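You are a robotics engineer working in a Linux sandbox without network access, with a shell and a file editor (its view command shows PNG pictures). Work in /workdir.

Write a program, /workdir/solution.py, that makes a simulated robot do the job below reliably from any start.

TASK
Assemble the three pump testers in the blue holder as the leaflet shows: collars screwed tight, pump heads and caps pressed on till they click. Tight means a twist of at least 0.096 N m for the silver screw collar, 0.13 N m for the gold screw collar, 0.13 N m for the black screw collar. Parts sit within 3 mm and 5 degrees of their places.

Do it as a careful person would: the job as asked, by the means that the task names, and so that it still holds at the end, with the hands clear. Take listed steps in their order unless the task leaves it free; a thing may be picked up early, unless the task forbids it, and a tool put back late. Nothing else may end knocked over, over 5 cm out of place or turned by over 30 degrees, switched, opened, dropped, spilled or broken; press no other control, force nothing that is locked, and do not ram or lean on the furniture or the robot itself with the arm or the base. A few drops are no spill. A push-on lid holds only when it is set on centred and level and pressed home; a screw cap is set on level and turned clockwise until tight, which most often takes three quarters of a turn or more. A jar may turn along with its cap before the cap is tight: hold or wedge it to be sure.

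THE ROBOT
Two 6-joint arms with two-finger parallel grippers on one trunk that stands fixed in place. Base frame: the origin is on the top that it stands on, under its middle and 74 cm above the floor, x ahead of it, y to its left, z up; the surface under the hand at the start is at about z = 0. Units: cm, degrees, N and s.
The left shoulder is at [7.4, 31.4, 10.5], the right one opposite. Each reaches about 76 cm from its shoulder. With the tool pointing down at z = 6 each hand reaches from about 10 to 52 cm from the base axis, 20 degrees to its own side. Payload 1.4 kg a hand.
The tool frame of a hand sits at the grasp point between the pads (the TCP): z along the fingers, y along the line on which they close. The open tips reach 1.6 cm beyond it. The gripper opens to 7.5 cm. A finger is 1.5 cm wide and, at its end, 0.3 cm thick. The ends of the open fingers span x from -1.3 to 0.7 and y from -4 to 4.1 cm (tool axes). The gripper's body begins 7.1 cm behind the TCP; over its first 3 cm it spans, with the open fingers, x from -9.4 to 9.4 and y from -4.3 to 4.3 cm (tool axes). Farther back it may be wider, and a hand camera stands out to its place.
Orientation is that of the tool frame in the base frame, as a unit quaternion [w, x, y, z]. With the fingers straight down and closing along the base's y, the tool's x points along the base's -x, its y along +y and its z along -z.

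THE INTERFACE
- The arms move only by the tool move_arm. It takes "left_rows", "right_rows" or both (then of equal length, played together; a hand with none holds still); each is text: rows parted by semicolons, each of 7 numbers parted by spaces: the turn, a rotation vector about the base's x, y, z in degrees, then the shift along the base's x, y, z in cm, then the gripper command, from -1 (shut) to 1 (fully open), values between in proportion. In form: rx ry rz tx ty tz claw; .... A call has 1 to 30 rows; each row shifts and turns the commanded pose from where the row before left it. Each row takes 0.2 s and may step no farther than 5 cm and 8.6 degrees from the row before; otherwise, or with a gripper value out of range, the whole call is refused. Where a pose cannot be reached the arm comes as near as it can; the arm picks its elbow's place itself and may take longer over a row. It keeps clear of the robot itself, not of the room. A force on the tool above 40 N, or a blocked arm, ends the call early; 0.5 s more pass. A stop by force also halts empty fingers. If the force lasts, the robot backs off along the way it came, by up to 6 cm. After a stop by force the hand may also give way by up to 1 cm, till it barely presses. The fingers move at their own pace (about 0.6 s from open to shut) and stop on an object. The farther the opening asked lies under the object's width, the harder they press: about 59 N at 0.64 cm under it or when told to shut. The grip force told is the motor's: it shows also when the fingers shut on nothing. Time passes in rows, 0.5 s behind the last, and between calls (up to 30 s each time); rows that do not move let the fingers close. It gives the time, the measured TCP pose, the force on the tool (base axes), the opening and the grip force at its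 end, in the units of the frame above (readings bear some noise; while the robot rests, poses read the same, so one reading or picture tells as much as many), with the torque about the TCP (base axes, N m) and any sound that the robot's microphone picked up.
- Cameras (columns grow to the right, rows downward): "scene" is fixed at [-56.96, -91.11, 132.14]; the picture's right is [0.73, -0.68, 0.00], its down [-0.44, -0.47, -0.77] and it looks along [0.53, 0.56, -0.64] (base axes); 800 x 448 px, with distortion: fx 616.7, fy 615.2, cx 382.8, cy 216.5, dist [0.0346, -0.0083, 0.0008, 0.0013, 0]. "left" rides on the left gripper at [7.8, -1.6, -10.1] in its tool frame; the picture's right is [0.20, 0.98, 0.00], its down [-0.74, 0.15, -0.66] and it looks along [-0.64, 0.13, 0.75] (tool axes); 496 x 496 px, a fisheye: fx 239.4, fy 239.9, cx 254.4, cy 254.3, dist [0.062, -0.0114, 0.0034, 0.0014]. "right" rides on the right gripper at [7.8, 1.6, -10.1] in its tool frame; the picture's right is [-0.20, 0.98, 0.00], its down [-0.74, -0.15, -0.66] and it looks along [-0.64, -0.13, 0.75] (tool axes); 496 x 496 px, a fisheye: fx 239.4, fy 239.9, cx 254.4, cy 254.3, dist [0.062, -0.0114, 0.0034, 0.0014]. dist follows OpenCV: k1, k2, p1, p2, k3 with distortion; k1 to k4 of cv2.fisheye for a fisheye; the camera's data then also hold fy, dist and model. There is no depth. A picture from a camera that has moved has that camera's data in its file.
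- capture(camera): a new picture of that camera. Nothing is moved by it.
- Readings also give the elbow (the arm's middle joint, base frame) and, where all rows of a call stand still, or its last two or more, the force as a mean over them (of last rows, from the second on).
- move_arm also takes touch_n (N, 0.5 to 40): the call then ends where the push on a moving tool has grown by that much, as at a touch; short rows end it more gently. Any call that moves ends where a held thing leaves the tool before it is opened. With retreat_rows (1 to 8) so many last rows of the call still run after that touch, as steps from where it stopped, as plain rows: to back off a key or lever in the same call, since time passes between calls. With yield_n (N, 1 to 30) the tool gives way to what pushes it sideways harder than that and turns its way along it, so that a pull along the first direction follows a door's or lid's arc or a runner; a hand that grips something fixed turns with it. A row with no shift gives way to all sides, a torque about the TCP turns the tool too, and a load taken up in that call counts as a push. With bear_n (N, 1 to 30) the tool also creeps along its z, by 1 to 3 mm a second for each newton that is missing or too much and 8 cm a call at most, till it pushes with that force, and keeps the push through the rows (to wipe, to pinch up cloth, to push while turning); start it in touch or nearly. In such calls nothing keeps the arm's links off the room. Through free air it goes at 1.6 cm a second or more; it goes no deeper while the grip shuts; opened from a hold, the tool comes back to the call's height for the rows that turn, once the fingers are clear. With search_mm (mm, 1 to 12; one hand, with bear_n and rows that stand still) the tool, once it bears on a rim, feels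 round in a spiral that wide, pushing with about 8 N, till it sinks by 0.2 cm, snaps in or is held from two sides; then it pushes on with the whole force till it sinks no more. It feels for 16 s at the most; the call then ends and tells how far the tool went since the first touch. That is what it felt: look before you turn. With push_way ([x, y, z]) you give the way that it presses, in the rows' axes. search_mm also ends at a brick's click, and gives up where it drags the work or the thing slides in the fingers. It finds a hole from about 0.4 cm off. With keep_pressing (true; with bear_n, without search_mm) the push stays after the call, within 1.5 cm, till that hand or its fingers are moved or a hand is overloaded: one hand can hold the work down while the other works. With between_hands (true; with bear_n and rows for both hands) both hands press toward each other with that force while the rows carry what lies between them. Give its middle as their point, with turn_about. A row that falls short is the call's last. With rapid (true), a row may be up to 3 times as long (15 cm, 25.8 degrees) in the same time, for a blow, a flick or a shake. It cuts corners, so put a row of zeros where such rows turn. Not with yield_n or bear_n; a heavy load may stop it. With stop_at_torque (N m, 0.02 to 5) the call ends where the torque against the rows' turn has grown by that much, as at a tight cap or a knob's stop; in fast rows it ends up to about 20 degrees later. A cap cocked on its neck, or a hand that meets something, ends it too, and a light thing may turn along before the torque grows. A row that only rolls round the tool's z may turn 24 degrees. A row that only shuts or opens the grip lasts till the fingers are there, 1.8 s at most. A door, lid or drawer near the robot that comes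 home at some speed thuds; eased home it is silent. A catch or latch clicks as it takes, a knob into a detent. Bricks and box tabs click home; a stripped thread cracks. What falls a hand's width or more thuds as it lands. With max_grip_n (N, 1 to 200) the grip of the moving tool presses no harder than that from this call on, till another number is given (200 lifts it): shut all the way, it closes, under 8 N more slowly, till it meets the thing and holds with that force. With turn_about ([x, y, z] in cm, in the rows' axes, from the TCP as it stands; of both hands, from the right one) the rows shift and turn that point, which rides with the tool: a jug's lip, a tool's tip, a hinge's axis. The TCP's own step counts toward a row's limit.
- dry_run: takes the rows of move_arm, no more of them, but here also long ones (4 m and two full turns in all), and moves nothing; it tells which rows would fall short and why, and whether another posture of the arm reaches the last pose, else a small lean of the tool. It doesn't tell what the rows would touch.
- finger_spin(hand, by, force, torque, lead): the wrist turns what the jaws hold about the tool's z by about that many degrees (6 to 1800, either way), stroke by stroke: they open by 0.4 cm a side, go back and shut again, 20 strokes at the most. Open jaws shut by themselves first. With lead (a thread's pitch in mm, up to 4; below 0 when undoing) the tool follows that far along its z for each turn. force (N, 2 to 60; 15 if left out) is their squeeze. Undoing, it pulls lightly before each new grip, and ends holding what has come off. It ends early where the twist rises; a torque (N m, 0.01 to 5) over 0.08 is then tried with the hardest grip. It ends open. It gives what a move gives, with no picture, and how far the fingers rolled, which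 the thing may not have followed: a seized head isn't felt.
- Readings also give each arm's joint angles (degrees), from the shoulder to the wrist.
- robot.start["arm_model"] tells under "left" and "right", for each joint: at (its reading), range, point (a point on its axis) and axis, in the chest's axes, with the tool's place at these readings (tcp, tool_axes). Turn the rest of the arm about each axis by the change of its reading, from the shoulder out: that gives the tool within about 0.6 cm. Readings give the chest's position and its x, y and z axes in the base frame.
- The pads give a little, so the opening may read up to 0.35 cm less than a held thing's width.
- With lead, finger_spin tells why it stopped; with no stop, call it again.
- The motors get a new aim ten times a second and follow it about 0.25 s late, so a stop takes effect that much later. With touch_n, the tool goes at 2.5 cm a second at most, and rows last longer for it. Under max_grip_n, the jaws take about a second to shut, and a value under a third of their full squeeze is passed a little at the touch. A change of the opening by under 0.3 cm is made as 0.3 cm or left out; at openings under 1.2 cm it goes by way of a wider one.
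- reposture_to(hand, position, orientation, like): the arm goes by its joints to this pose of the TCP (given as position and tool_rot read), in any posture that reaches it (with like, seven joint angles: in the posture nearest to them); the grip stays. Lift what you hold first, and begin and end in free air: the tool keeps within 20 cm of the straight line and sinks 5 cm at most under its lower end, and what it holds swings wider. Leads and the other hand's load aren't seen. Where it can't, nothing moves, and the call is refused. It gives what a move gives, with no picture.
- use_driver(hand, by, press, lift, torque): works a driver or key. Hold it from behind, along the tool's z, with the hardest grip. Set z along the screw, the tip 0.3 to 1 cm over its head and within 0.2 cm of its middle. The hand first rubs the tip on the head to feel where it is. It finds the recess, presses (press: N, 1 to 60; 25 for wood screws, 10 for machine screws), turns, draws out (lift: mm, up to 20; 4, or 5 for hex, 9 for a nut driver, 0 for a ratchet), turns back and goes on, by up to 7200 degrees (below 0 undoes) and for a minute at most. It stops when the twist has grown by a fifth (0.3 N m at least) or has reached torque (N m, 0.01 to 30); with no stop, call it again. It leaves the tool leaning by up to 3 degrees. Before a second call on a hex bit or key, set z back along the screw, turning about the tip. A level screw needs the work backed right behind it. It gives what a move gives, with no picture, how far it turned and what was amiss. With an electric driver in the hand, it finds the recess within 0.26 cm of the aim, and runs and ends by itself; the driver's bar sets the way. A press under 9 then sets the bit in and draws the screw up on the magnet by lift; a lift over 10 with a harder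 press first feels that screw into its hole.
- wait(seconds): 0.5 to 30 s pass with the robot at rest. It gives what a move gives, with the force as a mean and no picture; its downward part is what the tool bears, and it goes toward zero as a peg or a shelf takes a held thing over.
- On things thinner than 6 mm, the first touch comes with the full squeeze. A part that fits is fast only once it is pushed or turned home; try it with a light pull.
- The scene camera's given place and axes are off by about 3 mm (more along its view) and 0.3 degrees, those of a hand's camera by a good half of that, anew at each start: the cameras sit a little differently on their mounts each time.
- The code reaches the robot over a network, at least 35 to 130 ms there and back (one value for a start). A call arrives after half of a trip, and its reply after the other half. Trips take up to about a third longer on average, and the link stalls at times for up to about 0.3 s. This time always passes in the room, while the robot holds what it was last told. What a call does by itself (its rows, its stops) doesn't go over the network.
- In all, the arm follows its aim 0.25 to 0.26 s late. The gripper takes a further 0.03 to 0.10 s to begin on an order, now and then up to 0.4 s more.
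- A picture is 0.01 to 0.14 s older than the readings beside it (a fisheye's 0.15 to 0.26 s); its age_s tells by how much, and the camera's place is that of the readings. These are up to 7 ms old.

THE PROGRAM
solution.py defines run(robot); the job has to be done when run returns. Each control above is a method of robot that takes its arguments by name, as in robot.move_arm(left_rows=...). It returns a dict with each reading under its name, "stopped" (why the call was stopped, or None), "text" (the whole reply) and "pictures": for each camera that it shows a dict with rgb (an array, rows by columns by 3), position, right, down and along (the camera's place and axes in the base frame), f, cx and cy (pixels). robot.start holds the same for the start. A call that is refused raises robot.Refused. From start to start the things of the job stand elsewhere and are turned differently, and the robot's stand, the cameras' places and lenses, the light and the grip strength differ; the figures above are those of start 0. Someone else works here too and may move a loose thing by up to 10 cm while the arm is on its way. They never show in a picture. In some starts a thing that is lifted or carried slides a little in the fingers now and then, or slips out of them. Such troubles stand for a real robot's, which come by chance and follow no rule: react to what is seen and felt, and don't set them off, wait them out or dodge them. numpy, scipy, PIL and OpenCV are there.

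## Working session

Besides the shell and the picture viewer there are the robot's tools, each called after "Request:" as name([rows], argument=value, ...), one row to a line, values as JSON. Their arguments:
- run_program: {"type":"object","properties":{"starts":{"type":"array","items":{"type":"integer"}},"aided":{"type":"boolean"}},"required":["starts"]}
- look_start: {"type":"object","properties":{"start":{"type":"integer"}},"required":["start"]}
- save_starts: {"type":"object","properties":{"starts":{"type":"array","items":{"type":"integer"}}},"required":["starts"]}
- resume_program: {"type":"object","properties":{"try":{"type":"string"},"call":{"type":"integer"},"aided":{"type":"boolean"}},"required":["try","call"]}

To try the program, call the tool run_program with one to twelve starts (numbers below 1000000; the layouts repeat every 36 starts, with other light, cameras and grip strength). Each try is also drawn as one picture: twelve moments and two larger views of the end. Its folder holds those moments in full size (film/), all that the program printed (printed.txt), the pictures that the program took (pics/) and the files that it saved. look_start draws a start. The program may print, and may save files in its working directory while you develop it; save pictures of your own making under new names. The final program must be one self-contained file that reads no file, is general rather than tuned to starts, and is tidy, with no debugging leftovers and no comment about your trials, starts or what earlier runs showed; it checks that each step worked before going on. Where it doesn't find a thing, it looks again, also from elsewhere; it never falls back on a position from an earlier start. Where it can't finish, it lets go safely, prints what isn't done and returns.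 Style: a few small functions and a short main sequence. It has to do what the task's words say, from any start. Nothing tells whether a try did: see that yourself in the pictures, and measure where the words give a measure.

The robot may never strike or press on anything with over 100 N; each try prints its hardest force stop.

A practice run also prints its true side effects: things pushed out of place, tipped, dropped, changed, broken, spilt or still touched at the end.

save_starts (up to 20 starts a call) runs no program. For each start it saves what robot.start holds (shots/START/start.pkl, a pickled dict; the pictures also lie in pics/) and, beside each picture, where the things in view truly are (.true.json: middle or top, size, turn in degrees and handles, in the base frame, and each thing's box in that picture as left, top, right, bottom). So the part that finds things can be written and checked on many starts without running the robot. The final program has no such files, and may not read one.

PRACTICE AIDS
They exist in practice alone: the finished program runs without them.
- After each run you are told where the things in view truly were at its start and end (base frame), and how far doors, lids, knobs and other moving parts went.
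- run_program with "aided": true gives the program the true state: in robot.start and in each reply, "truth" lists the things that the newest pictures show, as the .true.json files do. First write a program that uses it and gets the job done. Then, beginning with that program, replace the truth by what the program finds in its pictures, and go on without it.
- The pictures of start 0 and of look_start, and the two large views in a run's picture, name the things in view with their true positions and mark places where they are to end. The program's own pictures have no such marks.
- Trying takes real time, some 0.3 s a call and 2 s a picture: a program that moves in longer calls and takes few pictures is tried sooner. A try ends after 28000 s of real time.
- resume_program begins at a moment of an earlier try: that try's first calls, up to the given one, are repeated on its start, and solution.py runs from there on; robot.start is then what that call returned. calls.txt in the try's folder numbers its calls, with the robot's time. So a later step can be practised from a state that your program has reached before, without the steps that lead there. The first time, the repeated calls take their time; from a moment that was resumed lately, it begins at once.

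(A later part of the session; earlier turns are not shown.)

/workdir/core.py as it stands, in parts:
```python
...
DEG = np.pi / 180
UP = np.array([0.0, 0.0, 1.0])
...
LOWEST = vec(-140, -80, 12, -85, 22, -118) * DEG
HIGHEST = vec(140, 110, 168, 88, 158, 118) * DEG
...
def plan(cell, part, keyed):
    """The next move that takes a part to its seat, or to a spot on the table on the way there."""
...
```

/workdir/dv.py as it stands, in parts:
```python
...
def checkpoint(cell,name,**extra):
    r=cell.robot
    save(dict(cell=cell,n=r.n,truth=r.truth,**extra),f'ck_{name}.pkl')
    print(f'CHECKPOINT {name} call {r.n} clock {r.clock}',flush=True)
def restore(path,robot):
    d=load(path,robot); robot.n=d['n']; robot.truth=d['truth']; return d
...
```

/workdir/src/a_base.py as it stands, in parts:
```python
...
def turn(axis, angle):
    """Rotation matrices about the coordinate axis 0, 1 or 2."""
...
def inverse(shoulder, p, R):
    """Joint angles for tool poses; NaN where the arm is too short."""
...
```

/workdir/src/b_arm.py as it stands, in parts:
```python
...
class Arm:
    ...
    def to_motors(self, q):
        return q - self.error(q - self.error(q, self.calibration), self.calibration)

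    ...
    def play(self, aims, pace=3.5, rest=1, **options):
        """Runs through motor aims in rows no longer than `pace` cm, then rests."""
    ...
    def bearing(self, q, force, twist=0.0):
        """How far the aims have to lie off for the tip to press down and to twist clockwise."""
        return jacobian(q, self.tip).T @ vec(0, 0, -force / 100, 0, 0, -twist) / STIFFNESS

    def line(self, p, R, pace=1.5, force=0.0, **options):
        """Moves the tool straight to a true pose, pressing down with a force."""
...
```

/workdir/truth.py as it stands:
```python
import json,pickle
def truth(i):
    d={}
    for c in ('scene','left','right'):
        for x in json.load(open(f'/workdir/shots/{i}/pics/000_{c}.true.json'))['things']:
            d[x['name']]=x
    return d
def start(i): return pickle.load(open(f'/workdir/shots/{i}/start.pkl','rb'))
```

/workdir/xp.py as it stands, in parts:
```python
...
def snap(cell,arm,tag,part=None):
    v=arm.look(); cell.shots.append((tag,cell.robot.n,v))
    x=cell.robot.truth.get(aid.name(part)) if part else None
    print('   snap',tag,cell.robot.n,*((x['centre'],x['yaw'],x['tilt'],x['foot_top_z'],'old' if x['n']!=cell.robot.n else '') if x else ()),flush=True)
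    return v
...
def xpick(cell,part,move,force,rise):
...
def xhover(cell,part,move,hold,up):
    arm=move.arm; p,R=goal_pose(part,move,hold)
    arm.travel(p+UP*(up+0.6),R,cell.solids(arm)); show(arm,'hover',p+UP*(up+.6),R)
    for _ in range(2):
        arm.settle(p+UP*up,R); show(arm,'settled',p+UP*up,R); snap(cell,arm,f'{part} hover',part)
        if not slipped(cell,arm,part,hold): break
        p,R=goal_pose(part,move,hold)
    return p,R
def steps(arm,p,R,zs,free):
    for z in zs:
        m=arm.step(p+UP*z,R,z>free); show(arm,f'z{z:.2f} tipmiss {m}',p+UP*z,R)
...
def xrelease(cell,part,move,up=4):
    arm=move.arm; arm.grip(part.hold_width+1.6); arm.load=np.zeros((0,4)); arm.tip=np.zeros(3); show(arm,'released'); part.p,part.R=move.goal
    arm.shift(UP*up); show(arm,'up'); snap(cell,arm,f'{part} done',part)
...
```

```bash
cd /workdir && cat src/d_parts.py src/f_plan.py
```

```text
# ---------------------------------------------------------------- the parts

KINDS = ("bottle", "pump", "collar", "head", "cap")
NECK_HEIGHT, FLANGE = 1.7, 0.15


@dataclass(eq=False)
class Part:
    """A part with its pose: z runs up its axis from its seat, x points to its label or nozzle."""
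    kind: str
    tester: Tester
    p: np.ndarray = None
    R: np.ndarray = None

    def __str__(self):
        return f"{self.tester.bottle} {self.kind}"

    def sections(self):
        """Rows (radius, bottom, top) up the axis; a bottle's first is square."""
        t = self.tester
        return {"bottle": [(t.width / 2, 0, t.height - NECK_HEIGHT), (t.neck / 2, t.height - NECK_HEIGHT, t.height)],
                "pump": [(0.15, 2.7 - t.pump_length, -2), (0.5, -2, 0), (t.neck / 2 - 0.05, 0, FLANGE),
                         (0.57, FLANGE, 1.5), (0.25, 1.5, 2.7)],
                "collar": [(t.collar / 2 + 0.15, 0, 0.5), (t.collar / 2, 0.5, 1.8)],
                "head": [(t.head / 2, 0, 1.6)],
                "cap": [(t.collar / 2 + 0.22, 0, 5)]}[self.kind]

    def solids(self):
        solids = [post(0, 0, r, top, foot) for r, foot, top in self.sections()]
        if self.kind == "bottle":
            solids[0] = Solid(solids[0].centre, solids[0].half + solids[0].radius * vec(1, 1, 0))
        return [solid.moved(self.p, self.R) for solid in solids]

    def balls(self):
        """Balls (x, y, z, radius) in the part's own frame that cover it."""
        wide = 1.3 if self.kind == "bottle" else 1
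        return np.array([(0, 0, z, r * wide) for r, foot, top in self.sections()
                         for z in np.linspace(foot + 0.6 * r, top - 0.3 * r, int((top - foot) / 1.2) + 1)])

    @property
    def hold_height(self):
        return {"bottle": self.tester.height - NECK_HEIGHT - 1.8, "pump": 1.1, "collar": 1.3, "head": 1.1, "cap": 3.6}[self.kind]

    @property
    def hold_width(self):
        return 2 * max(r for r, foot, top in self.sections() if foot <= self.hold_height <= top)

    def seat(self, cell):
        """Its pose in the finished tester."""
        t = self.tester
        mouth = POCKET_FLOOR + t.height
        z = {"bottle": POCKET_FLOOR, "pump": mouth, "collar": mouth - 1.4, "head": mouth + 2.1, "cap": mouth - 0.9}[self.kind]
        p, R = cell.frame()
        return p + R @ vec(0, t.pocket_y, z), R @ turn(2, np.pi)

    @property
    def depth(self):
        """How far it has to be lifted off its seat to come free."""
        return {"bottle": 2.7, "pump": self.tester.pump_length - 2.7, "collar": 4.1, "head": 0.6, "cap": 4.6}[self.kind]

    def in_rack(self, cell):
        p, R = cell.frame()
        return p + R @ vec(RACK_X, self.tester.rack_y, RACK_TOP), R


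# ---------------------------------------------------------------- planning grasps

GRIP = vec(0, 0, 0.9)
SPINS = np.arange(0, 360, 15) * DEG
PITCHES = np.arange(-10, 76, 5) * DEG
BEST_PITCH = {"bottle": 15, "pump": 30, "collar": 10, "head": 12, "cap": 60}


@dataclass
class Move:
    """One carry: the arm, its hold on the part where it lies and where it goes, and that place."""
    arm: Arm
    pitch: float
    spin: float
    goal_spin: float
    goal: tuple


def tool_pose(part, pose, spin, pitch):
    """The tool's pose when it holds a part."""
    p, R = pose
    tool = R @ attitude(spin, pitch)
    return p + R[:, 2] * part.hold_height - tool @ GRIP, tool


def hold_scores(cell, part, pose, rise):
    """How good each hold (arm, spin, pitch) is at a pose and up to `rise` above it; below 0: no good."""
    spin, pitch = grid(SPINS, PITCHES).T
    p, R = tool_pose(part, pose, spin, pitch)
    possible = (np.abs(R[:, 2, 1]) < 0.05) & ((part.kind != "bottle") | (np.cos(4 * spin) > 0.99))
    liking = 1 - 0.012 * np.abs(pitch / DEG - BEST_PITCH[part.kind])
    stack = [other for other in cell.parts if other is part or (
        other.tester is part.tester and other.p is not None and norm((other.p - pose[0])[:2]) < 1)]
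    scores = []
    for arm in cell.arms:
        hand, solids = arm.hand(part.hold_width + 1.6, np.zeros((0, 4))), cell.solids(arm, stack)
        if part.kind == "pump":
            hand = hand[hand[:, 3] > 0.46]
        slack = np.min([arm.slack(inverse(arm.shoulder, p + UP * z, R)) for z in (-0.5, rise / 2, rise)], 0)
        score = np.where(possible, np.minimum(0.3 + slack / (9 * DEG), 1) * (slack > 0), 0)
        for z in (0, rise / 2, rise):
            left = score > 0
            score[left] = np.minimum(score[left], (arm.room(p[left] + UP * z, R[left], hand, solids) - 0.3) / 1.5)
        scores.append(score * liking)
    return np.reshape(scores, (2, len(SPINS), len(PITCHES)))


def best_move(cell, here, there, goal, keyed):
    """The score and the move for the best hold that suits two places."""
    both = np.minimum(here, there) if keyed else np.minimum(here.max(1), there.max(1))[:, None]
    arm, spin, pitch = np.unravel_index(both.argmax(), both.shape)
    spins = (spin, spin) if keyed else (here[arm, :, pitch].argmax(), there[arm, :, pitch].argmax())
    return both.max(), Move(cell.arms[arm], PITCHES[pitch], SPINS[spins[0]], SPINS[spins[1]], goal)


def free_spots(cell, part, count):
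    """Poses on the bare table, well away from all else, in which a part can be set down."""
    spots = RANDOM.uniform((14, -55, 1), (42, 55, 1), (40 * count, 3))
    room = np.min([solid.distance(spots) for solid in cell.solids(None, [part])], 0)
    turns = turn(2, RANDOM.uniform(0, 2 * np.pi, count))
    return [(vec(*spot[:2], part.p[2]), R @ part.R) for spot, R in zip(spots[room > 6.5], turns)]


def plan(cell, part, keyed):
    """The next move that takes a part to its seat, or to a spot on the table on the way there."""
    seat = part.seat(cell)
    here = hold_scores(cell, part, (part.p, part.R), part.depth + 1.2 if part.kind == "pump" else 4)
    there = hold_scores(cell, part, seat, part.depth + 1.2)
    score, move = best_move(cell, here, there, seat, keyed)
    if score < 0.4 and part.kind != "pump":
        spots = free_spots(cell, part, 50)
        scores = [hold_scores(cell, part, spot, 4) for spot in spots]
        last = [best_move(cell, at, there, seat, keyed)[0] for at in scores]
        for at, spot, direct in zip(scores, spots, last):
            onward = max(min(best_move(cell, at, after, seat, keyed)[0], end) for after, end in zip(scores, last))
            first, option = best_move(cell, here, at, spot, keyed)
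            value = max(0.5 * min(first, direct), 0.25 * min(first, onward))
            if value > score:
                score, move = value, option
    if score <= 0:
        raise Trouble(f"no way to take hold of the {part}")
    move.score = score
    return move
```

```bash
cd /workdir && cat dv.py aid.py xp.py solution.py
```

```text
"""dev helpers: spy on the robot, checkpoints"""
import pickle, io, time, os, numpy as np
class Spy:
    def __init__(s, robot):
        s.robot=robot; s.start=robot.start; s.Refused=robot.Refused; s.n=0; s.log=[]; s.truth={}; s.clock=0; s.verbose=False
        s.note(robot.start)
    def note(s,r):
        t=r.get('truth')
        if t:
            for x in (t['things'] if isinstance(t,dict) else t): s.truth[x['name']]=dict(x,n=s.n)
        if 'clock' in r: s.clock=r['clock']
    def __getattr__(s,name):
        if name.startswith('__'): raise AttributeError(name)
        f=getattr(s.robot,name)
        def call(**k):
            r=f(**k); s.n+=1; s.note(r)
            s.log.append(dict(n=s.n,name=name,args=k,r={a:b for a,b in r.items() if a!='pictures'}))
            if name!='capture':
                odd=[l for l in r['text'].split('\n') if l.strip() and not l.startswith(('left_','right_','chest','clock')) and 'joints allow' not in l]
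                if odd or r['stopped']: print(f'  [{s.n} {s.clock}s]',{a:b for a,b in k.items() if 'rows' not in a},'|'.join(odd),'| stopped:',r['stopped'],flush=True)
            return r
        return call
class P(pickle.Pickler):
    def persistent_id(s,o): return 'robot' if isinstance(o,Spy) else None
    def reducer_override(s,o):
        if isinstance(o,np.ndarray) and o.dtype==np.float32 and o.ndim==3 and o.shape[2]==3 and o.shape[0]>400:
            import cv2
            return unpng,(cv2.imencode('.png',o.astype(np.uint8))[1].tobytes(),)
        return NotImplemented
def unpng(b):
    import cv2
    return cv2.imdecode(np.frombuffer(b,np.uint8),1).astype(np.float32)
def save(obj,path):
    with open(path,'wb') as f: P(f).dump(obj)
def load(path,robot=None):
    class U(pickle.Unpickler):
        def persistent_load(s,i): return robot
    with open(path,'rb') as f: return U(f).load()
def checkpoint(cell,name,**extra):
    r=cell.robot
    save(dict(cell=cell,n=r.n,truth=r.truth,**extra),f'ck_{name}.pkl')
    print(f'CHECKPOINT {name} call {r.n} clock {r.clock}',flush=True)
def restore(path,robot):
    d=load(path,robot); robot.n=d['n']; robot.truth=d['truth']; return d
def dump(robot): pickle.dump(robot.log,open('log.pkl','wb'))
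from core import *
NAMES={}
for t in TESTERS:
    NAMES.update({('bottle',t):f'{t.bottle} tester bottle',('pump',t):f'{t.pump} dip tube pump',('collar',t):f'{t.colour} screw collar',('head',t):f'{t.colour} pump head',('cap',t):f'{t.colour} rimmed cap'})
def name(part): return NAMES[part.kind,part.tester]
def true_holder(T): return vec(*T['short dip tube pump']['centre'][:2],0)-vec(6.4,25,0)
def regauge(cell,T):
    h=true_holder(T); d=h[:2]-cell.holder[:2]
    cell.holder[:2]+=d
    for a in cell.arms: a.calibration[22:24]+=d
    for v in cell.views: v.R,v.t=v.arm.camera(v.motors,v.arm.calibration)
def set_part(part,x,capyaw=None):
    c=np.array(x['centre'],float); part.R=turn(2,x['yaw']*DEG); part.p=vec(c[0],c[1],0)
    if part.kind=='pump': part.p[2]=RACK_TOP
    if part.kind=='cap':
        part.R=turn(2,x['yaw']*DEG if capyaw is None else capyaw)@turn(1,np.pi/2); part.p=vec(c[0],c[1],part.sections()[0][0])-2.5*part.R[:,2]
def fill(cell,T):
    cell.parts=[Part(k,t) for k in KINDS for t in TESTERS]
    for p in cell.parts:
        if name(p) in T: set_part(p,T[name(p)])
    if 'tester leaflet' in T:
        x=T['tester leaflet']; yaw=(x['yaw']+90)*DEG
        cell.leaflet=vec(x['centre'][0]-9.6*np.cos(yaw),x['centre'][1]-9.6*np.sin(yaw),yaw)
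    cell.unexplored=[]
from core import *
import dv,aid,traceback,sys
from truth import truth
np.set_printoptions(linewidth=200,suppress=True,precision=2)
def show(arm,tag,p=None,R=None):
    P,Q=arm.pose(); r=arm.reply
    print(f'{tag} [{arm.robot.n}] p',P,*(('err',P-p,'rot',log(Q@R.T)/DEG) if p is not None else ()),'aim-m',forward(arm.nominal,arm.aim)[0]-forward(arm.nominal,arm.motors)[0],'F',arm.force,'M',arm.moment,'w',arm.width,r[arm.name+'_finger_force'],flush=True)
def snap(cell,arm,tag,part=None):
    v=arm.look(); cell.shots.append((tag,cell.robot.n,v))
    x=cell.robot.truth.get(aid.name(part)) if part else None
    print('   snap',tag,cell.robot.n,*((x['centre'],x['yaw'],x['tilt'],x['foot_top_z'],'old' if x['n']!=cell.robot.n else '') if x else ()),flush=True)
    return v
def carried(arm,part,hold):
    p,R=arm.pose(); return p+R@hold[0],R@hold[1]
def xpick(cell,part,move,force,rise):
    arm=move.arm; cell.take_turn(arm)
    p,R=tool_pose(part,(part.p,part.R),move.spin,move.pitch)
    arm.opening=part.hold_width+1.6
    top=max(s[2] for s in part.sections())-part.hold_height+0.7+1 if part.kind!='cap' else 4
    arm.travel(p+UP*top,R,cell.solids(arm)); show(arm,'hover',p+UP*top,R)
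    arm.settle(p+UP*top,R); show(arm,'settled',p+UP*top,R); snap(cell,arm,f'{part} over',part)
    arm.line(p+UP*0.3,R); show(arm,'down',p+UP*.3,R)
    arm.settle(p,R); show(arm,'settled',p,R); snap(cell,arm,f'{part} at',part)
    arm.grip(0,force); show(arm,'gripped',p,R); snap(cell,arm,f'{part} gripped',part)
    P,Q=arm.pose(); t=(part.p-P)@Q; t[1]=0; hold=(t,Q.T@part.R)
    b=part.balls(); arm.load=np.c_[b[:,:3]@hold[1].T+hold[0],b[:,3]]; arm.tip=hold[0]
    arm.line(P+UP*rise,Q); show(arm,'lifted',P+UP*rise,Q); snap(cell,arm,f'{part} lifted',part)
    slipped(cell,arm,part,hold)
    part.p=None
    return hold
def slipped(cell,arm,part,hold):
    x=cell.robot.truth[aid.name(part)]; p,R=carried(arm,part,hold); S=np.array(part.sections()); mid=p+R[:,2]*(S[:,1].min()+S[:,2].max())/2
    d=x['centre']-mid; print('   believed',mid,'truth-believed',d)
    if x['n']==cell.robot.n and abs(d[2])>0.35:
        hold[0][:]+=d@arm.pose()[1]; arm.load[:,:3]+=d@arm.pose()[1]; print('   SLIP'); return True
def goal_pose(part,move,hold):
    R=move.goal[1]@attitude(move.goal_spin,move.pitch)
    return move.goal[0]-R@hold[0],R
def xhover(cell,part,move,hold,up):
    arm=move.arm; p,R=goal_pose(part,move,hold)
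    arm.travel(p+UP*(up+0.6),R,cell.solids(arm)); show(arm,'hover',p+UP*(up+.6),R)
    for _ in range(2):
        arm.settle(p+UP*up,R); show(arm,'settled',p+UP*up,R); snap(cell,arm,f'{part} hover',part)
        if not slipped(cell,arm,part,hold): break
        p,R=goal_pose(part,move,hold)
    return p,R
def steps(arm,p,R,zs,free):
    for z in zs:
        m=arm.step(p+UP*z,R,z>free); show(arm,f'z{z:.2f} tipmiss {m}',p+UP*z,R)
def upgrade(cell,robot):
    cell.robot=robot
    for a in cell.arms:
        a.robot=robot
        if not hasattr(a,'bias'): a.bias,a.friction,a.doubt,a.tip=np.zeros(6),FRICTION.copy(),np.ones(6),np.zeros(3)
def xrelease(cell,part,move,up=4):
    arm=move.arm; arm.grip(part.hold_width+1.6); arm.load=np.zeros((0,4)); arm.tip=np.zeros(3); show(arm,'released'); part.p,part.R=move.goal
    arm.shift(UP*up); show(arm,'up'); snap(cell,arm,f'{part} done',part)
def guard(f):
    def run(robot):
        robot=dv.Spy(robot)
        try: f(robot)
        except Exception: traceback.print_exc(file=sys.stdout)
        finally: dv.dump(robot)
    return run
import sys;sys.path.insert(0,'/workdir')
from xp import *
@guard
def run(robot):
    cell=dv.load('/workdir/cell8.pkl',robot); robot.n=110; upgrade(cell,robot); T=truth(8); cell.shots=[]
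    calibrate(cell,matching_rays(cell.views)); aid.regauge(cell,T); aid.fill(cell,T); cell.views=[]
    for k,part in enumerate(cell.parts[:3]):
        part.R=part.R@turn(2,np.pi/2)
        move=plan(cell,part,True); arm=move.arm; print(part,arm.name,move.pitch/DEG,move.goal_spin/DEG,move.score,move.goal[0])
        if move.goal[0][2]<0.3:
            part.R=part.R@turn(2,-np.pi/2); move=plan(cell,part,True); arm=move.arm
        hold=xpick(cell,part,move,45,4)
        p,R=xhover(cell,part,move,hold,3.7)
        steps(arm,p+vec(0.1,0.0,0)*k,R,(3.3,2.95,2.2,1.4,0.6,-0.3),2.8)
        snap(cell,arm,f'{part} in',part)
        xrelease(cell,part,move,5.5)
    dv.checkpoint(cell,'bottles')
    for k,part in enumerate(cell.parts[3:4]):
        move=plan(cell,part,False); arm=move.arm; print(part,arm.name,move.pitch/DEG,move.goal_spin/DEG,move.score,move.goal[0])
        hold=xpick(cell,part,move,20,part.depth+1)
        p,R=xhover(cell,part,move,hold,part.depth+1)
        arm.line(p+UP*3.5,R,pace=0.8); snap(cell,arm,f'{part} half',part)
        steps(arm,p,R,(3.0,2.5,1.8,1.1,0.4,-0.3),2.4)
        snap(cell,arm,f'{part} in',part)
        xrelease(cell,part,move,4)
    dv.checkpoint(cell,'pump1')
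```

```bash
cd /workdir && ls runs/009_start8 runs/009_start8/pics | head -80 && cat runs/009_start8/printed.txt | cut -c1-260
```

```text
runs/009_start8:
calls.txt
ck_bottles.pkl
ck_pump1.pkl
film
film.png
log.pkl
pics
printed.txt
solution.py

runs/009_start8/pics:
135_right.json
135_right.png
143_right.json
143_right.png
152_right.json
152_right.png
155_right.json
155_right.png
158_right.json
158_right.png
167_right.json
167_right.png
176_right.json
176_right.png
180_right.json
180_right.png
187_right.json
187_right.png
193_right.json
193_right.png
196_right.json
196_right.png
199_right.json
199_right.png
208_right.json
208_right.png
217_right.json
217_right.png
221_right.json
221_right.png
230_right.json
230_right.png
237_right.json
237_right.png
240_right.json
240_right.png
244_right.json
244_right.png
251_right.json
251_right.png
260_right.json
260_right.png
264_right.json
264_right.png
274_left.json
274_left.png
282_left.json
282_left.png
285_left.json
285_left.png
289_left.json
289_left.png
296_left.json
296_left.png
299_left.json
299_left.png
308_left.json
308_left.png
312_left.json
312_left.png
serum bottle right 14.999999999999998 270.0 0.594537173419265 [31.61  6.5   0.6 ]
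hover [111] p [ 23.82 -30.35  10.83] err [0.05 0.07 0.06] rot [ 0.5   0.27 -1.01] aim-m [-0.05 -0.06 -0.06] F [ 3.  -0.4  1.8] M [ 0.06  0.02 -0.09] w 4.58 0.1
settled [115] p [ 23.77 -30.45  10.73] err [ 0.   -0.03 -0.04] rot [-0.17  0.22  0.18] aim-m [ 0.15 -0.02  0.05] F [-1.8 -0.1 -1.2] M [-0.01  0.01 -0.06] w 4.58 0.0
   snap serum bottle over 117 [23.7, -30.2, 4.1] 106.0 0 [0.0, 8.2] 
down [118] p [ 23.55 -30.5    5.91] err [-0.21 -0.07  0.04] rot [-0.18  0.03 -0.11] aim-m [ 0.21 -0.12 -0.34] F [-0.4 -0.3  1.5] M [0.   0.03 0.05] w 4.58 0.1
settled [123] p [ 23.78 -30.43   5.57] err [ 0.01 -0.01  0.  ] rot [-0.27 -0.32  0.05] aim-m [ 0.15 -0.05 -0.02] F [-0.9 -0.8 -0.1] M [ 0.   -0.04  0.01] w 4.58 0.1
   snap serum bottle at 125 [23.7, -30.2, 4.1] 106.0 0 [0.0, 8.2] 
gripped [126] p [ 23.8  -30.4    5.56] err [ 0.04  0.02 -0.01] rot [-0.31 -0.37  0.21] aim-m [ 0.12 -0.09 -0.01] F [-1.1 -0.8 -0.4] M [-0.02  0.    0.01] w 2.97 43.0
   snap serum bottle gripped 128 [23.7, -30.2, 4.1] 106.0 1 [0.0, 8.3] 
lifted [129] p [ 23.82 -30.52   9.32] err [ 0.02 -0.11 -0.24] rot [-0.04  0.2  -0.16] aim-m [ 0.13 -0.01  0.62] F [ 1.4  1.8 -3.1] M [ 0.03 -0.08 -0.06] w 2.97 42.8
   snap serum bottle lifted 131 [23.8, -30.2, 7.9] 106.0 1 [3.7, 12.0] 
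   believed [ 23.8  -30.3    7.87] truth-believed [0.   0.1  0.03]
hover [132] p [31.8   6.03 10.6 ] err [ 0.19 -0.2   0.14] rot [0.19 0.34 0.09] aim-m [ 0.12  0.19 -0.04] F [-3.2 -3.8 -1.8] M [0.02 0.03 0.06] w 2.97 43.6
settled [137] p [31.73  6.16  9.8 ] err [ 0.12 -0.07 -0.06] rot [-0.07  0.04 -0.07] aim-m [ 0.14 -0.06  0.51] F [-2.6 -1.9 -2.6] M [0.05 0.03 0.01] w 2.97 43.5
   snap serum bottle hover 139 [31.7, 6.5, 8.4] 90.0 1 [4.3, 12.6] 
   believed [31.76  6.4   8.35] truth-believed [-0.06  0.1   0.05]
z3.30 tipmiss [-0.06 -0.1  -0.06] [140] p [31.67  6.33  9.51] err [0.06 0.09 0.06] rot [ 0.11 -0.06  0.02] aim-m [-0.01  0.06  0.36] F [4.3 4.8 0.8] M [-0.02  0.02  0.02] w 2.97 42.8
z2.95 tipmiss [0.07 0.2  0.41] [141] p [31.58  6.08  8.7 ] err [-0.04 -0.16 -0.41] rot [-0.48  0.32  0.04] aim-m [0.11 0.14 0.79] F [2.7 4.  0.2] M [-0.06  0.05 -0.01] w 2.97 42.9
z2.20 tipmiss [0.06 0.05 0.01] [142] p [31.57  6.21  8.34] err [-0.05 -0.02 -0.01] rot [-0.29  0.12  0.06] aim-m [0.1  0.19 0.81] F [3.3 2.9 0.2] M [-0.05  0.05  0.05] w 2.97 43.4
z1.40 tipmiss [ 0.01  0.12 -0.05] [143] p [31.61  6.14  7.61] err [ 0.   -0.1   0.05] rot [-0.25  0.16  0.04] aim-m [0.24 0.15 0.75] F [ 1.   1.4 -0.6] M [0.   0.02 0.02] w 2.97 43.4
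z0.60 tipmiss [ 0.08  0.02 -0.06] [144] p [31.54  6.23  6.82] err [-0.07 -0.    0.06] rot [-0.19  0.03  0.11] aim-m [0.14 0.18 0.74] F [2.8 2.3 0.3] M [-0.02  0.03  0.03] w 2.97 43.3
z-0.30 tipmiss [-0.04  0.15 -0.26] [145] p [31.64  6.08  6.12] err [ 0.03 -0.16  0.26] rot [ 0.08 -0.08 -0.03] aim-m [0.21 0.21 0.29] F [1.1 3.5 3.4] M [-0.16  0.1  -0.04] w 2.97 43.1
   snap serum bottle in 147 [31.6, 6.4, 4.7] 90.0 1 [0.6, 8.9] 
released [148] p [31.64  6.07  6.14] aim-m [0.21 0.22 0.27] F [ 0.8  0.9 -0.8] M [-0.08  0.03 -0.01] w 4.58 0.1
up [149] p [31.67  6.11 12.04] aim-m [-0.03 -0.16 -0.01] F [-2.6 -2.8 -2.1] M [ 0.05 -0.04  0.  ] w 4.58 0.0
   snap serum bottle done 151 [31.7, 6.5, 4.7] 90.0 0 [0.6, 8.8] 
foundation bottle right 14.999999999999998 180.0 1.0 [31.6 -2.   0.6]
hover [152] p [ 24.54 -15.05  12.02] err [0.24 0.56 0.25] rot [ 1.4  -1.13  0.69] aim-m [-0.19 -0.61 -0.04] F [1.2 1.3 1.3] M [0.07 0.01 0.06] w 5.08 0.1
settled [155] p [ 24.3  -15.65  11.79] err [-0.   -0.05  0.02] rot [-0.    0.03 -0.04] aim-m [ 0.09 -0.14 -0.13] F [-1.8 -1.1 -1.3] M [ 0.06 -0.04  0.03] w 5.08 0.1
   snap foundation bottle over 157 [24.4, -15.4, 4.6] 154.0 0 [0.0, 9.2] 
down [158] p [ 24.1  -15.67   7.02] err [-0.2  -0.06  0.15] rot [-0.27  0.43 -0.17] aim-m [ 0.14 -0.04 -0.45] F [ 0.8 -0.5  1.3] M [-0.01  0.08  0.02] w 5.08 0.0
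settled [161] p [ 24.26 -15.62   6.56] err [-0.04 -0.01 -0.01] rot [-0.03  0.12 -0.14] aim-m [0.23 0.07 0.1 ] F [ 0.  -0.6 -0.2] M [-0.03 -0.01 -0.02] w 5.08 0.0
   snap foundation bottle at 163 [24.4, -15.4, 4.6] 154.0 0 [0.0, 9.2] 
gripped [164] p [ 24.27 -15.59   6.56] err [-0.03  0.02 -0.01] rot [-0.04 -0.   -0.06] aim-m [0.22 0.04 0.09] F [0.5 0.1 0. ] M [0.03 0.02 0.01] w 3.46 43.9
   snap foundation bottle gripped 166 [24.3, -15.4, 4.6] 154.0 1 [0.0, 9.2] 
lifted [167] p [ 24.1  -15.81   9.97] err [-0.17 -0.22 -0.59] rot [-0.74  0.91 -0.05] aim-m [0.19 0.08 0.69] F [ 0.4  0.1 -3.7] M [0.03 0.   0.  ] w 3.46 44.2
   snap foundation bottle lifted 169 [24.1, -15.6, 8.0] 154.0 1 [3.4, 12.7] 
   believed [ 24.17 -15.62   8.01] truth-believed [-0.07  0.02 -0.01]
hover [170] p [31.35 -1.85 11.15] err [-0.02  0.15 -0.31] rot [0.17 0.37 0.55] aim-m [ 0.2  -0.19  0.13] F [-3.4 -5.3 -5. ] M [ 0.07 -0.02  0.03] w 3.46 43.8
settled [175] p [31.35 -2.03 10.64] err [-0.01 -0.03 -0.22] rot [-0.32  0.21  0.18] aim-m [0.11 0.15 0.85] F [-0.2 -0.3 -3.9] M [ 0.   -0.02 -0.01] w 3.46 43.5
   snap foundation bottle hover 177 [31.5, -2.0, 8.8] 90.0 0 [4.2, 13.4] 
   believed [31.58 -2.04  8.69] truth-believed [-0.08  0.04  0.11]
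z3.30 tipmiss [-0.04  0.    0.15] [178] p [31.49 -2.01 10.31] err [ 0.02 -0.01 -0.15] rot [ 0.08 -0.15  0.04] aim-m [ 0.11 -0.05  0.56] F [ 2.3  2.5 -0.8] M [-0.02  0.09  0.02] w 3.46 44.0
z2.95 tipmiss [ 0.02 -0.   -0.02] [179] p [31.45 -2.   10.14] err [-0.01  0.    0.02] rot [-0.02  0.08  0.07] aim-m [ 0.06  0.09 -0.29] F [-0.1 -0.8 -0.3] M [-0.03  0.03  0.01] w 3.46 44.3
z2.20 tipmiss [0.04 0.12 0.03] [180] p [31.43 -2.1   9.33] err [-0.04 -0.1  -0.03] rot [-0.15  0.04  0.03] aim-m [0.14 0.01 0.04] F [0.9 1.4 0.3] M [-0.02  0.01 -0.01] w 3.46 44.1
z1.40 tipmiss [0.23 0.02 0.14] [181] p [31.25 -2.    8.43] err [-0.22  0.   -0.14] rot [-0.23  0.13  0.25] aim-m [ 0.16  0.   -0.38] F [0.4 0.1 1.6] M [-0.04  0.09  0.01] w 3.46 44.0
z0.60 tipmiss [0.15 0.11 0.19] [182] p [31.35 -2.07  7.58] err [-0.12 -0.07 -0.19] rot [-0.35  0.24  0.05] aim-m [ 0.19 -0.05 -0.33] F [-0.2  0.4  0. ] M [-0.03  0.06 -0.01] w 3.46 44.4
z-0.30 tipmiss [ 0.16  0.11 -0.18] [183] p [31.33 -2.07  7.04] err [-0.13 -0.07  0.18] rot [-0.29  0.19  0.06] aim-m [ 0.19 -0.06 -0.69] F [1.  1.8 4.9] M [-0.06  0.16 -0.03] w 3.46 44.4
   snap foundation bottle in 185 [31.6, -2.1, 5.2] 90.0 0 [0.6, 9.8] 
released [186] p [31.49 -1.89  7.01] aim-m [ 0.03 -0.24 -0.68] F [0.6 1.1 2.1] M [-0.03  0.03  0.01] w 5.08 0.1
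up [187] p [31.56 -1.75 12.57] aim-m [-0.03 -0.18  0.7 ] F [ 1.4 -0.3 -1. ] M [ 0.06 -0.01 -0.02] w 5.08 0.0
   snap foundation bottle done 189 [31.6, -2.1, 5.2] 90.0 0 [0.6, 9.8] 
cleanser bottle right 14.999999999999998 180.0 1.0 [ 31.59 -10.5    0.6 ]
hover [190] p [ 16.11 -46.8   13.52] err [-0.06  0.01  0.35] rot [-0.19  0.61 -0.12] aim-m [ 0.03 -0.08 -0.35] F [ 0.4 -2.4  0.6] M [0.01 0.08 0.01] w 5.77 0.1
settled [195] p [ 16.16 -46.85  13.02] err [-0.   -0.03 -0.15] rot [ 0.35 -0.11 -0.53] aim-m [ 0.05 -0.03  0.19] F [-0.1  2.3 -1.7] M [-0.08  0.05 -0.05] w 5.77 0.1
   snap cleanser bottle over 197 [16.4, -46.8, 5.3] 94.0 0 [0.0, 10.6] 
down [198] p [ 15.94 -46.76   8.02] err [-0.22  0.06 -0.25] rot [-0.04 -0.29  0.16] aim-m [ 0.3  -0.06 -0.1 ] F [ 1.7 -1.8  2.1] M [ 0.06  0.01 -0.04] w 5.77 0.1
settled [202] p [ 16.19 -46.85   7.95] err [ 0.02 -0.03 -0.02] rot [ 0.3  -0.04 -0.31] aim-m [-0.03  0.02 -0.01] F [ 1.9 -3.1  1.3] M [0.04 0.01 0.01] w 5.77 0.0
   snap cleanser bottle at 204 [16.4, -46.8, 5.3] 94.0 0 [0.0, 10.6] 
gripped [205] p [ 16.15 -46.75   7.96] err [-0.02  0.06 -0.01] rot [ 0.28 -0.13 -0.34] aim-m [ 0.01 -0.07 -0.02] F [ 1.5 -3.3  1.1] M [ 0.04  0.05 -0.03] w 4.17 45.4
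   snap cleanser bottle gripped 207 [16.4, -46.9, 5.3] 94.0 0 [0.0, 10.6] 
lifted [208] p [ 16.15 -46.62  11.67] err [ 0.    0.14 -0.3 ] rot [0.52 0.31 0.03] aim-m [ 0.07 -0.04  0.69] F [-0.1 -0.1 -4.5] M [-0.1  -0.03 -0.02] w 4.17 45.4
   snap cleanser bottle lifted 210 [16.3, -46.7, 9.0] 94.0 1 [3.7, 14.4] 
   believed [ 16.38 -46.54   9.01] truth-believed [-0.08 -0.16 -0.01]
hover [211] p [ 30.94 -10.38  13.11] err [-0.42  0.12  0.25] rot [0.12 0.43 0.73] aim-m [ 0.42  0.1  -0.1 ] F [ 0.4  0.3 -0.7] M [-0.01  0.05  0.05] w 4.17 45.0
settled [215] p [ 31.39 -10.49  12.23] err [ 0.03  0.01 -0.04] rot [-0.13  0.17 -0.05] aim-m [ 0.09 -0.14  0.19] F [ 1.6  1.5 -1.9] M [ 0.04 -0.01  0.03] w 4.17 45.5
   snap cleanser bottle hover 217 [31.6, -10.5, 9.9] 90.0 0 [4.5, 15.2] 
   believed [ 31.62 -10.47   9.56] truth-believed [-0.02 -0.03  0.34]
z3.30 tipmiss [ 0.01 -0.02  0.08] [218] p [ 31.54 -10.48  11.79] err [-0.01  0.02 -0.08] rot [ 0.02 -0.01 -0.12] aim-m [ 0.35  0.05 -0.04] F [-1.8 -0.9 -1.7] M [0.05 0.04 0.02] w 4.17 45.8
z2.95 tipmiss [ 0.   -0.02 -0.05] [219] p [ 31.55 -10.48  11.56] err [-0.01  0.02  0.05] rot [ 0.01 -0.04 -0.21] aim-m [0.34 0.05 0.1 ] F [ 0.1  0.  -0.5] M [0.   0.04 0.04] w 4.17 45.7
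z2.20 tipmiss [ 0.03  0.06 -0.02] [220] p [ 31.53 -10.56  10.78] err [-0.02 -0.06  0.02] rot [-0.02  0.04 -0.22] aim-m [0.36 0.1  0.08] F [-0.1  1.   1. ] M [-0.01  0.01 -0.02] w 4.17 45.5
z1.40 tipmiss [0.19 0.08 0.17] [221] p [ 31.4  -10.57   9.8 ] err [-0.16 -0.07 -0.17] rot [-0.01  0.2  -0.22] aim-m [0.37 0.27 0.09] F [ 0.5  0.8 -0.5] M [ 0.    0.07 -0.02] w 4.17 45.5
z0.60 tipmiss [0.14 0.11 0.1 ] [222] p [ 31.43 -10.62   9.07] err [-0.13 -0.12 -0.1 ] rot [ 0.06  0.08 -0.22] aim-m [0.48 0.12 0.01] F [-0.5  1.3 -0.4] M [-0.05  0.02 -0.03] w 4.17 45.1
z-0.30 tipmiss [0.17 0.1  0.01] [223] p [ 31.41 -10.61   8.26] err [-0.15 -0.11 -0.01] rot [ 0.04  0.15 -0.29] aim-m [ 0.43  0.21 -0.07] F [-0.6 -0.1 -1.2] M [-0.03  0.08 -0.03] w 4.17 45.6
   snap cleanser bottle in 225 [31.7, -10.6, 5.9] 90.0 0 [0.6, 11.2] 
released [226] p [ 31.43 -10.56   8.26] aim-m [ 0.41  0.17 -0.07] F [0.2 0.2 0.8] M [-0.01  0.09  0.02] w 5.77 0.1
up [227] p [ 31.41 -10.6   13.83] aim-m [ 0.05 -0.02  0.52] F [-0.5  0.3 -1.4] M [ 0.04 -0.01  0.01] w 5.77 0.0
   snap cleanser bottle done 229 [31.7, -10.6, 5.9] 90.0 0 [0.6, 11.2] 
CHECKPOINT bottles call 229 clock 286.1
serum pump left 29.999999999999996 75.0 0.9660254037844394 [31.61  6.5   8.8 ]
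hover [231] p [37.43 22.88 16.2 ] err [-0.12 -0.12  0.32] rot [-0.26 -0.06 -0.22] aim-m [ 0.12  0.13 -0.32] F [0.8 0.2 1.9] M [ 0.01  0.13 -0.03] w 2.76 0.1
settled [236] p [37.39 23.06 15.67] err [-0.16  0.06 -0.21] rot [-0.01  0.34  0.18] aim-m [0.36 0.13 0.2 ] F [-2.   0.1 -1.8] M [0.01 0.02 0.  ] w 2.76 0.1
   snap serum pump over 238 [38.0, 23.0, 8.5] -90.0 0 [3.5, 13.4] 
down [239] p [37.47 22.89 12.8 ] err [-0.08 -0.11 -0.08] rot [-0.04 -0.15 -0.29] aim-m [0.13 0.12 0.26] F [2.3 0.  0.8] M [-0.02  0.06 -0.02] w 2.76 0.0
settled [244] p [37.41 23.   12.42] err [-0.14 -0.   -0.16] rot [ 0.01  0.12 -0.12] aim-m [-0.06 -0.02 -0.29] F [ 0.3 -0.4  1.6] M [0.01 0.01 0.  ] w 2.76 0.2
   snap serum pump at 246 [38.0, 23.0, 8.5] -90.0 0 [3.5, 13.4] 
gripped [247] p [37.42 23.08 12.46] err [-0.13  0.08 -0.12] rot [ 0.06  0.05 -0.08] aim-m [-0.06 -0.11 -0.33] F [-0.2 -0.6  2.7] M [0.05 0.07 0.  ] w 1.08 24.9
   snap serum pump gripped 249 [38.0, 23.0, 8.5] -88.0 0 [3.5, 13.4] 
lifted [250] p [37.26 23.2  20.67] err [-0.15  0.12  0.01] rot [ 0.01 -0.18  0.03] aim-m [ 0.11 -0.12 -0.06] F [-2.8  0.  -2.3] M [-0.03 -0.06 -0.02] w 1.08 24.1
   snap serum pump lifted 252 [37.8, 23.1, 16.6] -88.0 1 [11.7, 21.6] 
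   believed [37.87 23.2  16.67] truth-believed [-0.07 -0.1  -0.07]
hover [253] p [31.88  7.23 19.48] err [0.11 0.16 0.12] rot [-0.29 -0.71  0.63] aim-m [-0.13 -0.17  0.07] F [-2.3  0.8 -2.6] M [ 0.02 -0.06  0.06] w 1.08 24.6
settled [257] p [31.75  7.11 18.75] err [-0.01  0.04 -0.01] rot [ 0.15 -0.21 -0.03] aim-m [-0.06 -0.29 -0.16] F [-0.1  1.4  0.1] M [-0.01  0.05  0.  ] w 1.08 24.6
   snap serum pump hover 259 [31.5, 6.4, 14.5] 167.0 1 [9.5, 19.5] 
   believed [31.61  6.55 14.73] truth-believed [-0.11 -0.15 -0.23]
   snap serum pump half 262 [31.4, 6.5, 9.8] 168.0 1 [4.9, 14.8] 
z3.00 tipmiss [ 0.12 -0.03 -0.05] [263] p [31.65  7.08 13.61] err [-0.11  0.02  0.05] rot [ 0.27  0.14 -0.05] aim-m [-0.08 -0.21 -0.18] F [ 2.  -0.4  0.8] M [0.09 0.06 0.  ] w 1.08 24.2
z2.50 tipmiss [-0.06 -0.11  0.14] [264] p [31.81  7.17 12.92] err [ 0.05  0.11 -0.14] rot [-0.   -0.26  0.15] aim-m [ 0.05 -0.06  0.36] F [ 4.3 -2.9  2.1] M [0.06 0.05 0.  ] w 1.08 24.6
z1.80 tipmiss [0.   0.02 0.1 ] [265] p [31.76  7.04 12.26] err [-0.01 -0.02 -0.1 ] rot [ 0.05 -0.17 -0.07] aim-m [-0.04 -0.18 -0.36] F [-2.3  1.2 -0.8] M [ 0.03 -0.03  0.04] w 1.08 24.7
z1.10 tipmiss [-0.04  0.01 -0.04] [266] p [31.8   7.05 11.7 ] err [ 0.04 -0.02  0.04] rot [ 0.2   0.02 -0.04] aim-m [ 0.02 -0.06 -0.5 ] F [-0.1  0.9  0.5] M [-0.01  0.01 -0.01] w 1.08 24.7
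z0.40 tipmiss [-0.03 -0.01 -0.12] [267] p [31.8   7.08 11.09] err [0.03 0.01 0.12] rot [ 0.09 -0.1   0.01] aim-m [-0.06 -0.12  0.19] F [ 2.8 -1.1  1.1] M [0.05 0.07 0.03] w 1.08 24.4
z-0.30 tipmiss [ 0.02  0.05 -0.38] [268] p [31.74  7.01 10.65] err [-0.02 -0.06  0.38] rot [ 0.11 -0.07 -0.05] aim-m [-0.05 -0.12 -0.84] F [1.6 0.  5.8] M [ 0.1   0.06 -0.03] w 1.08 24.3
   snap serum pump in 270 [31.5, 6.4, 6.5] 167.0 1 [1.5, 11.5] 
released [271] p [31.77  7.06 10.7 ] aim-m [-0.08 -0.17 -0.9 ] F [ 1.1 -0.4 -0.2] M [ 0.01 -0.01  0.01] w 2.69 0.1
up [272] p [31.74  7.13 14.26] aim-m [-0.07 -0.12  0.51] F [-3.5  1.6 -3.3] M [-0.04 -0.1   0.03] w 2.69 0.2
   snap serum pump done 274 [31.5, 6.4, 6.5] 167.0 0 [1.5, 11.4] 
CHECKPOINT pump1 call 274 clock 336.4
```

View /workdir/start0/pics/000_scene.png

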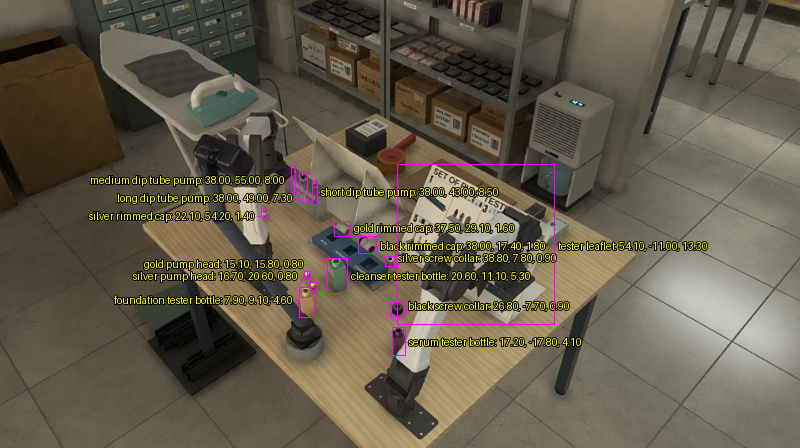

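```bash
cd /workdir && cat mont.py && P=runs/009_start8/pics && python3 mont.py v/m.png 3 1 r $P/135_right.png $P/167_right.png $P/208_right.png $P/274_left.png $P/296_left.png $P/312_left.png && cat runs/009_start8/calls.txt | tail -5
```

```text
import cv2,sys,numpy as np
def mont(files,out,cols=3,scale=1.0,rot=False):
    ims=[]
    for f in files:
        im=cv2.imread(f) if isinstance(f,str) else f
        if rot: im=im[::-1,::-1].copy()
        im=cv2.resize(im,None,fx=scale,fy=scale,interpolation=cv2.INTER_CUBIC if scale>1 else cv2.INTER_AREA)
        if isinstance(f,str): cv2.putText(im,f.split('/')[-1][:-4],(3,14),0,0.5,(0,255,255),1)
        ims.append(im)
    h=max(i.shape[0] for i in ims);w=max(i.shape[1] for i in ims)
    ims=[cv2.copyMakeBorder(i,0,h-i.shape[0],0,w-i.shape[1],0) for i in ims]
    while len(ims)%cols: ims.append(np.zeros_like(ims[0]))
    cv2.imwrite(out,np.vstack([np.hstack(ims[r:r+cols]) for r in range(0,len(ims),cols)]))
if __name__=='__main__':
    mont(sys.argv[5:],sys.argv[1],int(sys.argv[2]),float(sys.argv[3]),sys.argv[4]=='r')
270 332.0 s capture
271 333.7 s move_arm
272 335.3 s move_arm
273 336.4 s wait
274 336.5 s capture
```

View /workdir/v/m.png

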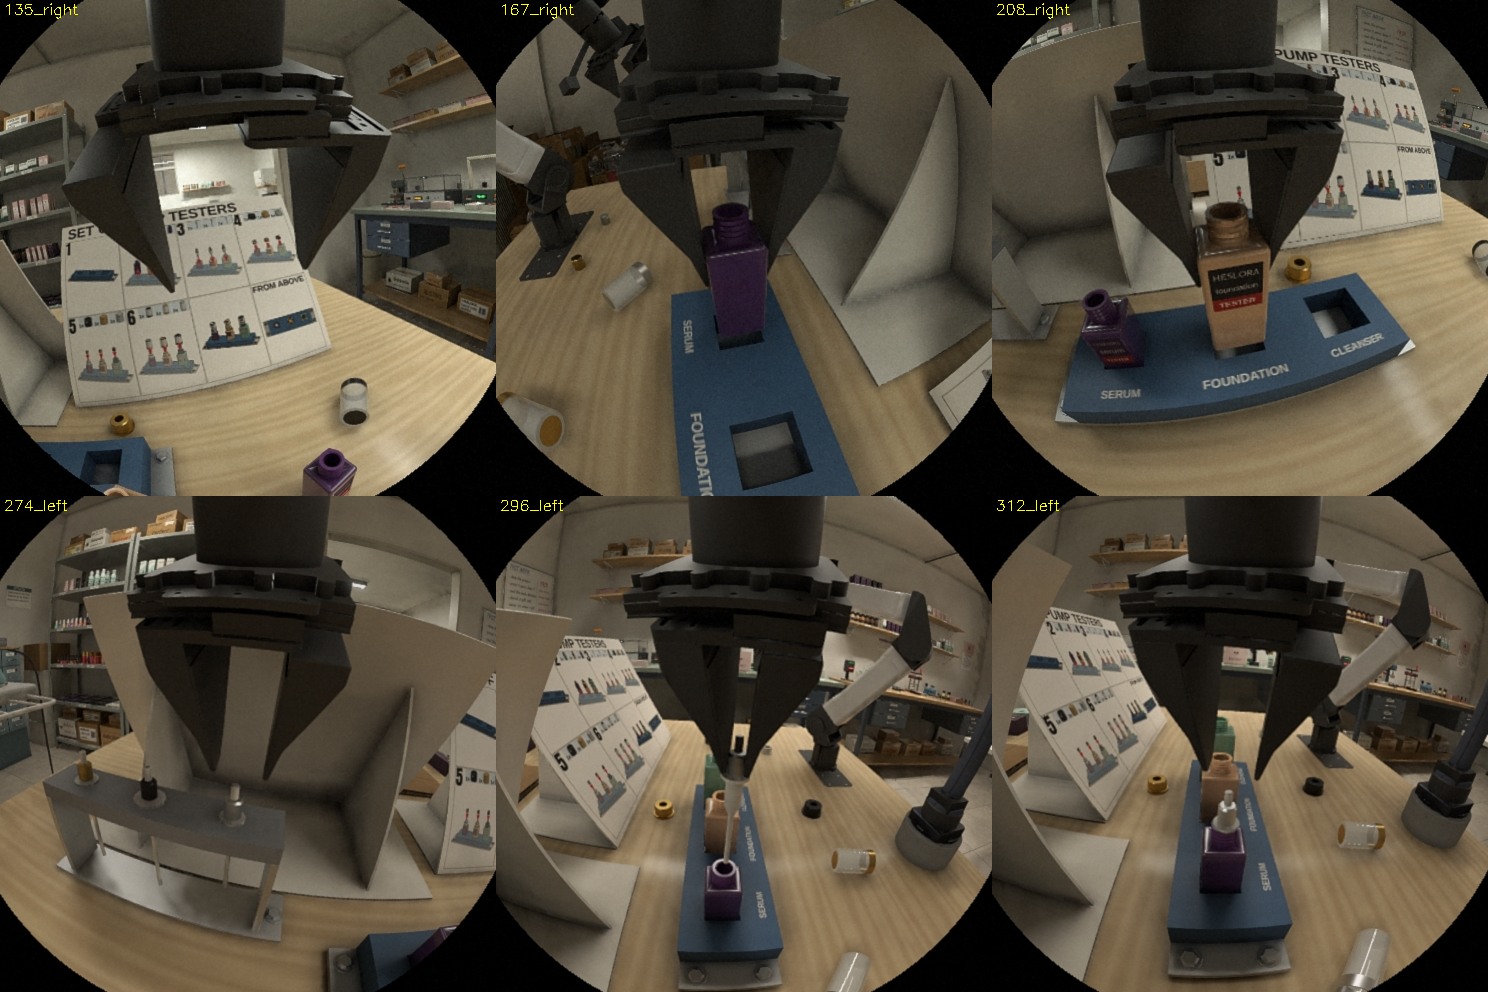

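```bash
cd /workdir && cat >> xp.py <<'EOF'
def follow(arm,ps,Rs,force=0,pace=1.5,rest=0,**o):
    q=arm.to_motors(inverse(arm.shoulder,np.array(ps),np.array(Rs)))
    dq=np.diff(np.vstack([arm.motors,q]),axis=0) if len(q)<2 else np.gradient(q,axis=0)
    aims=q+arm.bias+np.tanh(dq/(0.05*DEG))*arm.friction+[arm.bearing(a,force) for a in q]
    return arm.play(np.clip(aims,LOWEST,HIGHEST),pace,rest,**o)
def arc(arm,axis,p,R,a0,a1,force=0,**o):
    a=np.linspace(a0,a1,max(3,int(abs(a1-a0)/(3*DEG))+1))
    T=turn(2,a); return follow(arm,axis+T@(p-axis),T@R,force,**o)
EOF
cat > solution.py <<'EOF'
import sys;sys.path.insert(0,'/workdir')
from xp import *
@guard
def run(robot):
    cell=dv.restore('/workdir/runs/009_start8/ck_pump1.pkl',robot)['cell']; cell.shots=[]
    for k,part in enumerate(cell.parts[4:6]):
        move=plan(cell,part,False); arm=move.arm; print(part,arm.name,move.pitch/DEG,move.goal_spin/DEG,move.score,move.goal[0])
        hold=xpick(cell,part,move,20,part.depth+1)
        p,R=xhover(cell,part,move,hold,part.depth+1)
        arm.line(p+UP*3.5,R,pace=0.8); snap(cell,arm,f'{part} half',part)
        steps(arm,p,R,(3.0,2.5,1.8,1.1,0.4,-0.3),2.4)
        snap(cell,arm,f'{part} in',part)
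        xrelease(cell,part,move,4)
    dv.checkpoint(cell,'pumps')
    for k,part in enumerate(cell.parts[6:9]):
        move=plan(cell,part,False); arm=move.arm; print(part,arm.name,move.pitch/DEG,move.goal_spin/DEG,move.score,move.goal[0])
        hold=xpick(cell,part,move,20,4)
        p,R=xhover(cell,part,move,hold,part.depth+1)
        steps(arm,p,R,(4.4,3.7,3.0,2.3,1.7,1.3,0.9,0.5,0.1,-0.3),4)
        snap(cell,arm,f'{part} in',part)
        xrelease(cell,part,move,5)
    dv.checkpoint(cell,'collars_on')
EOF
```

```text
(no output)
```

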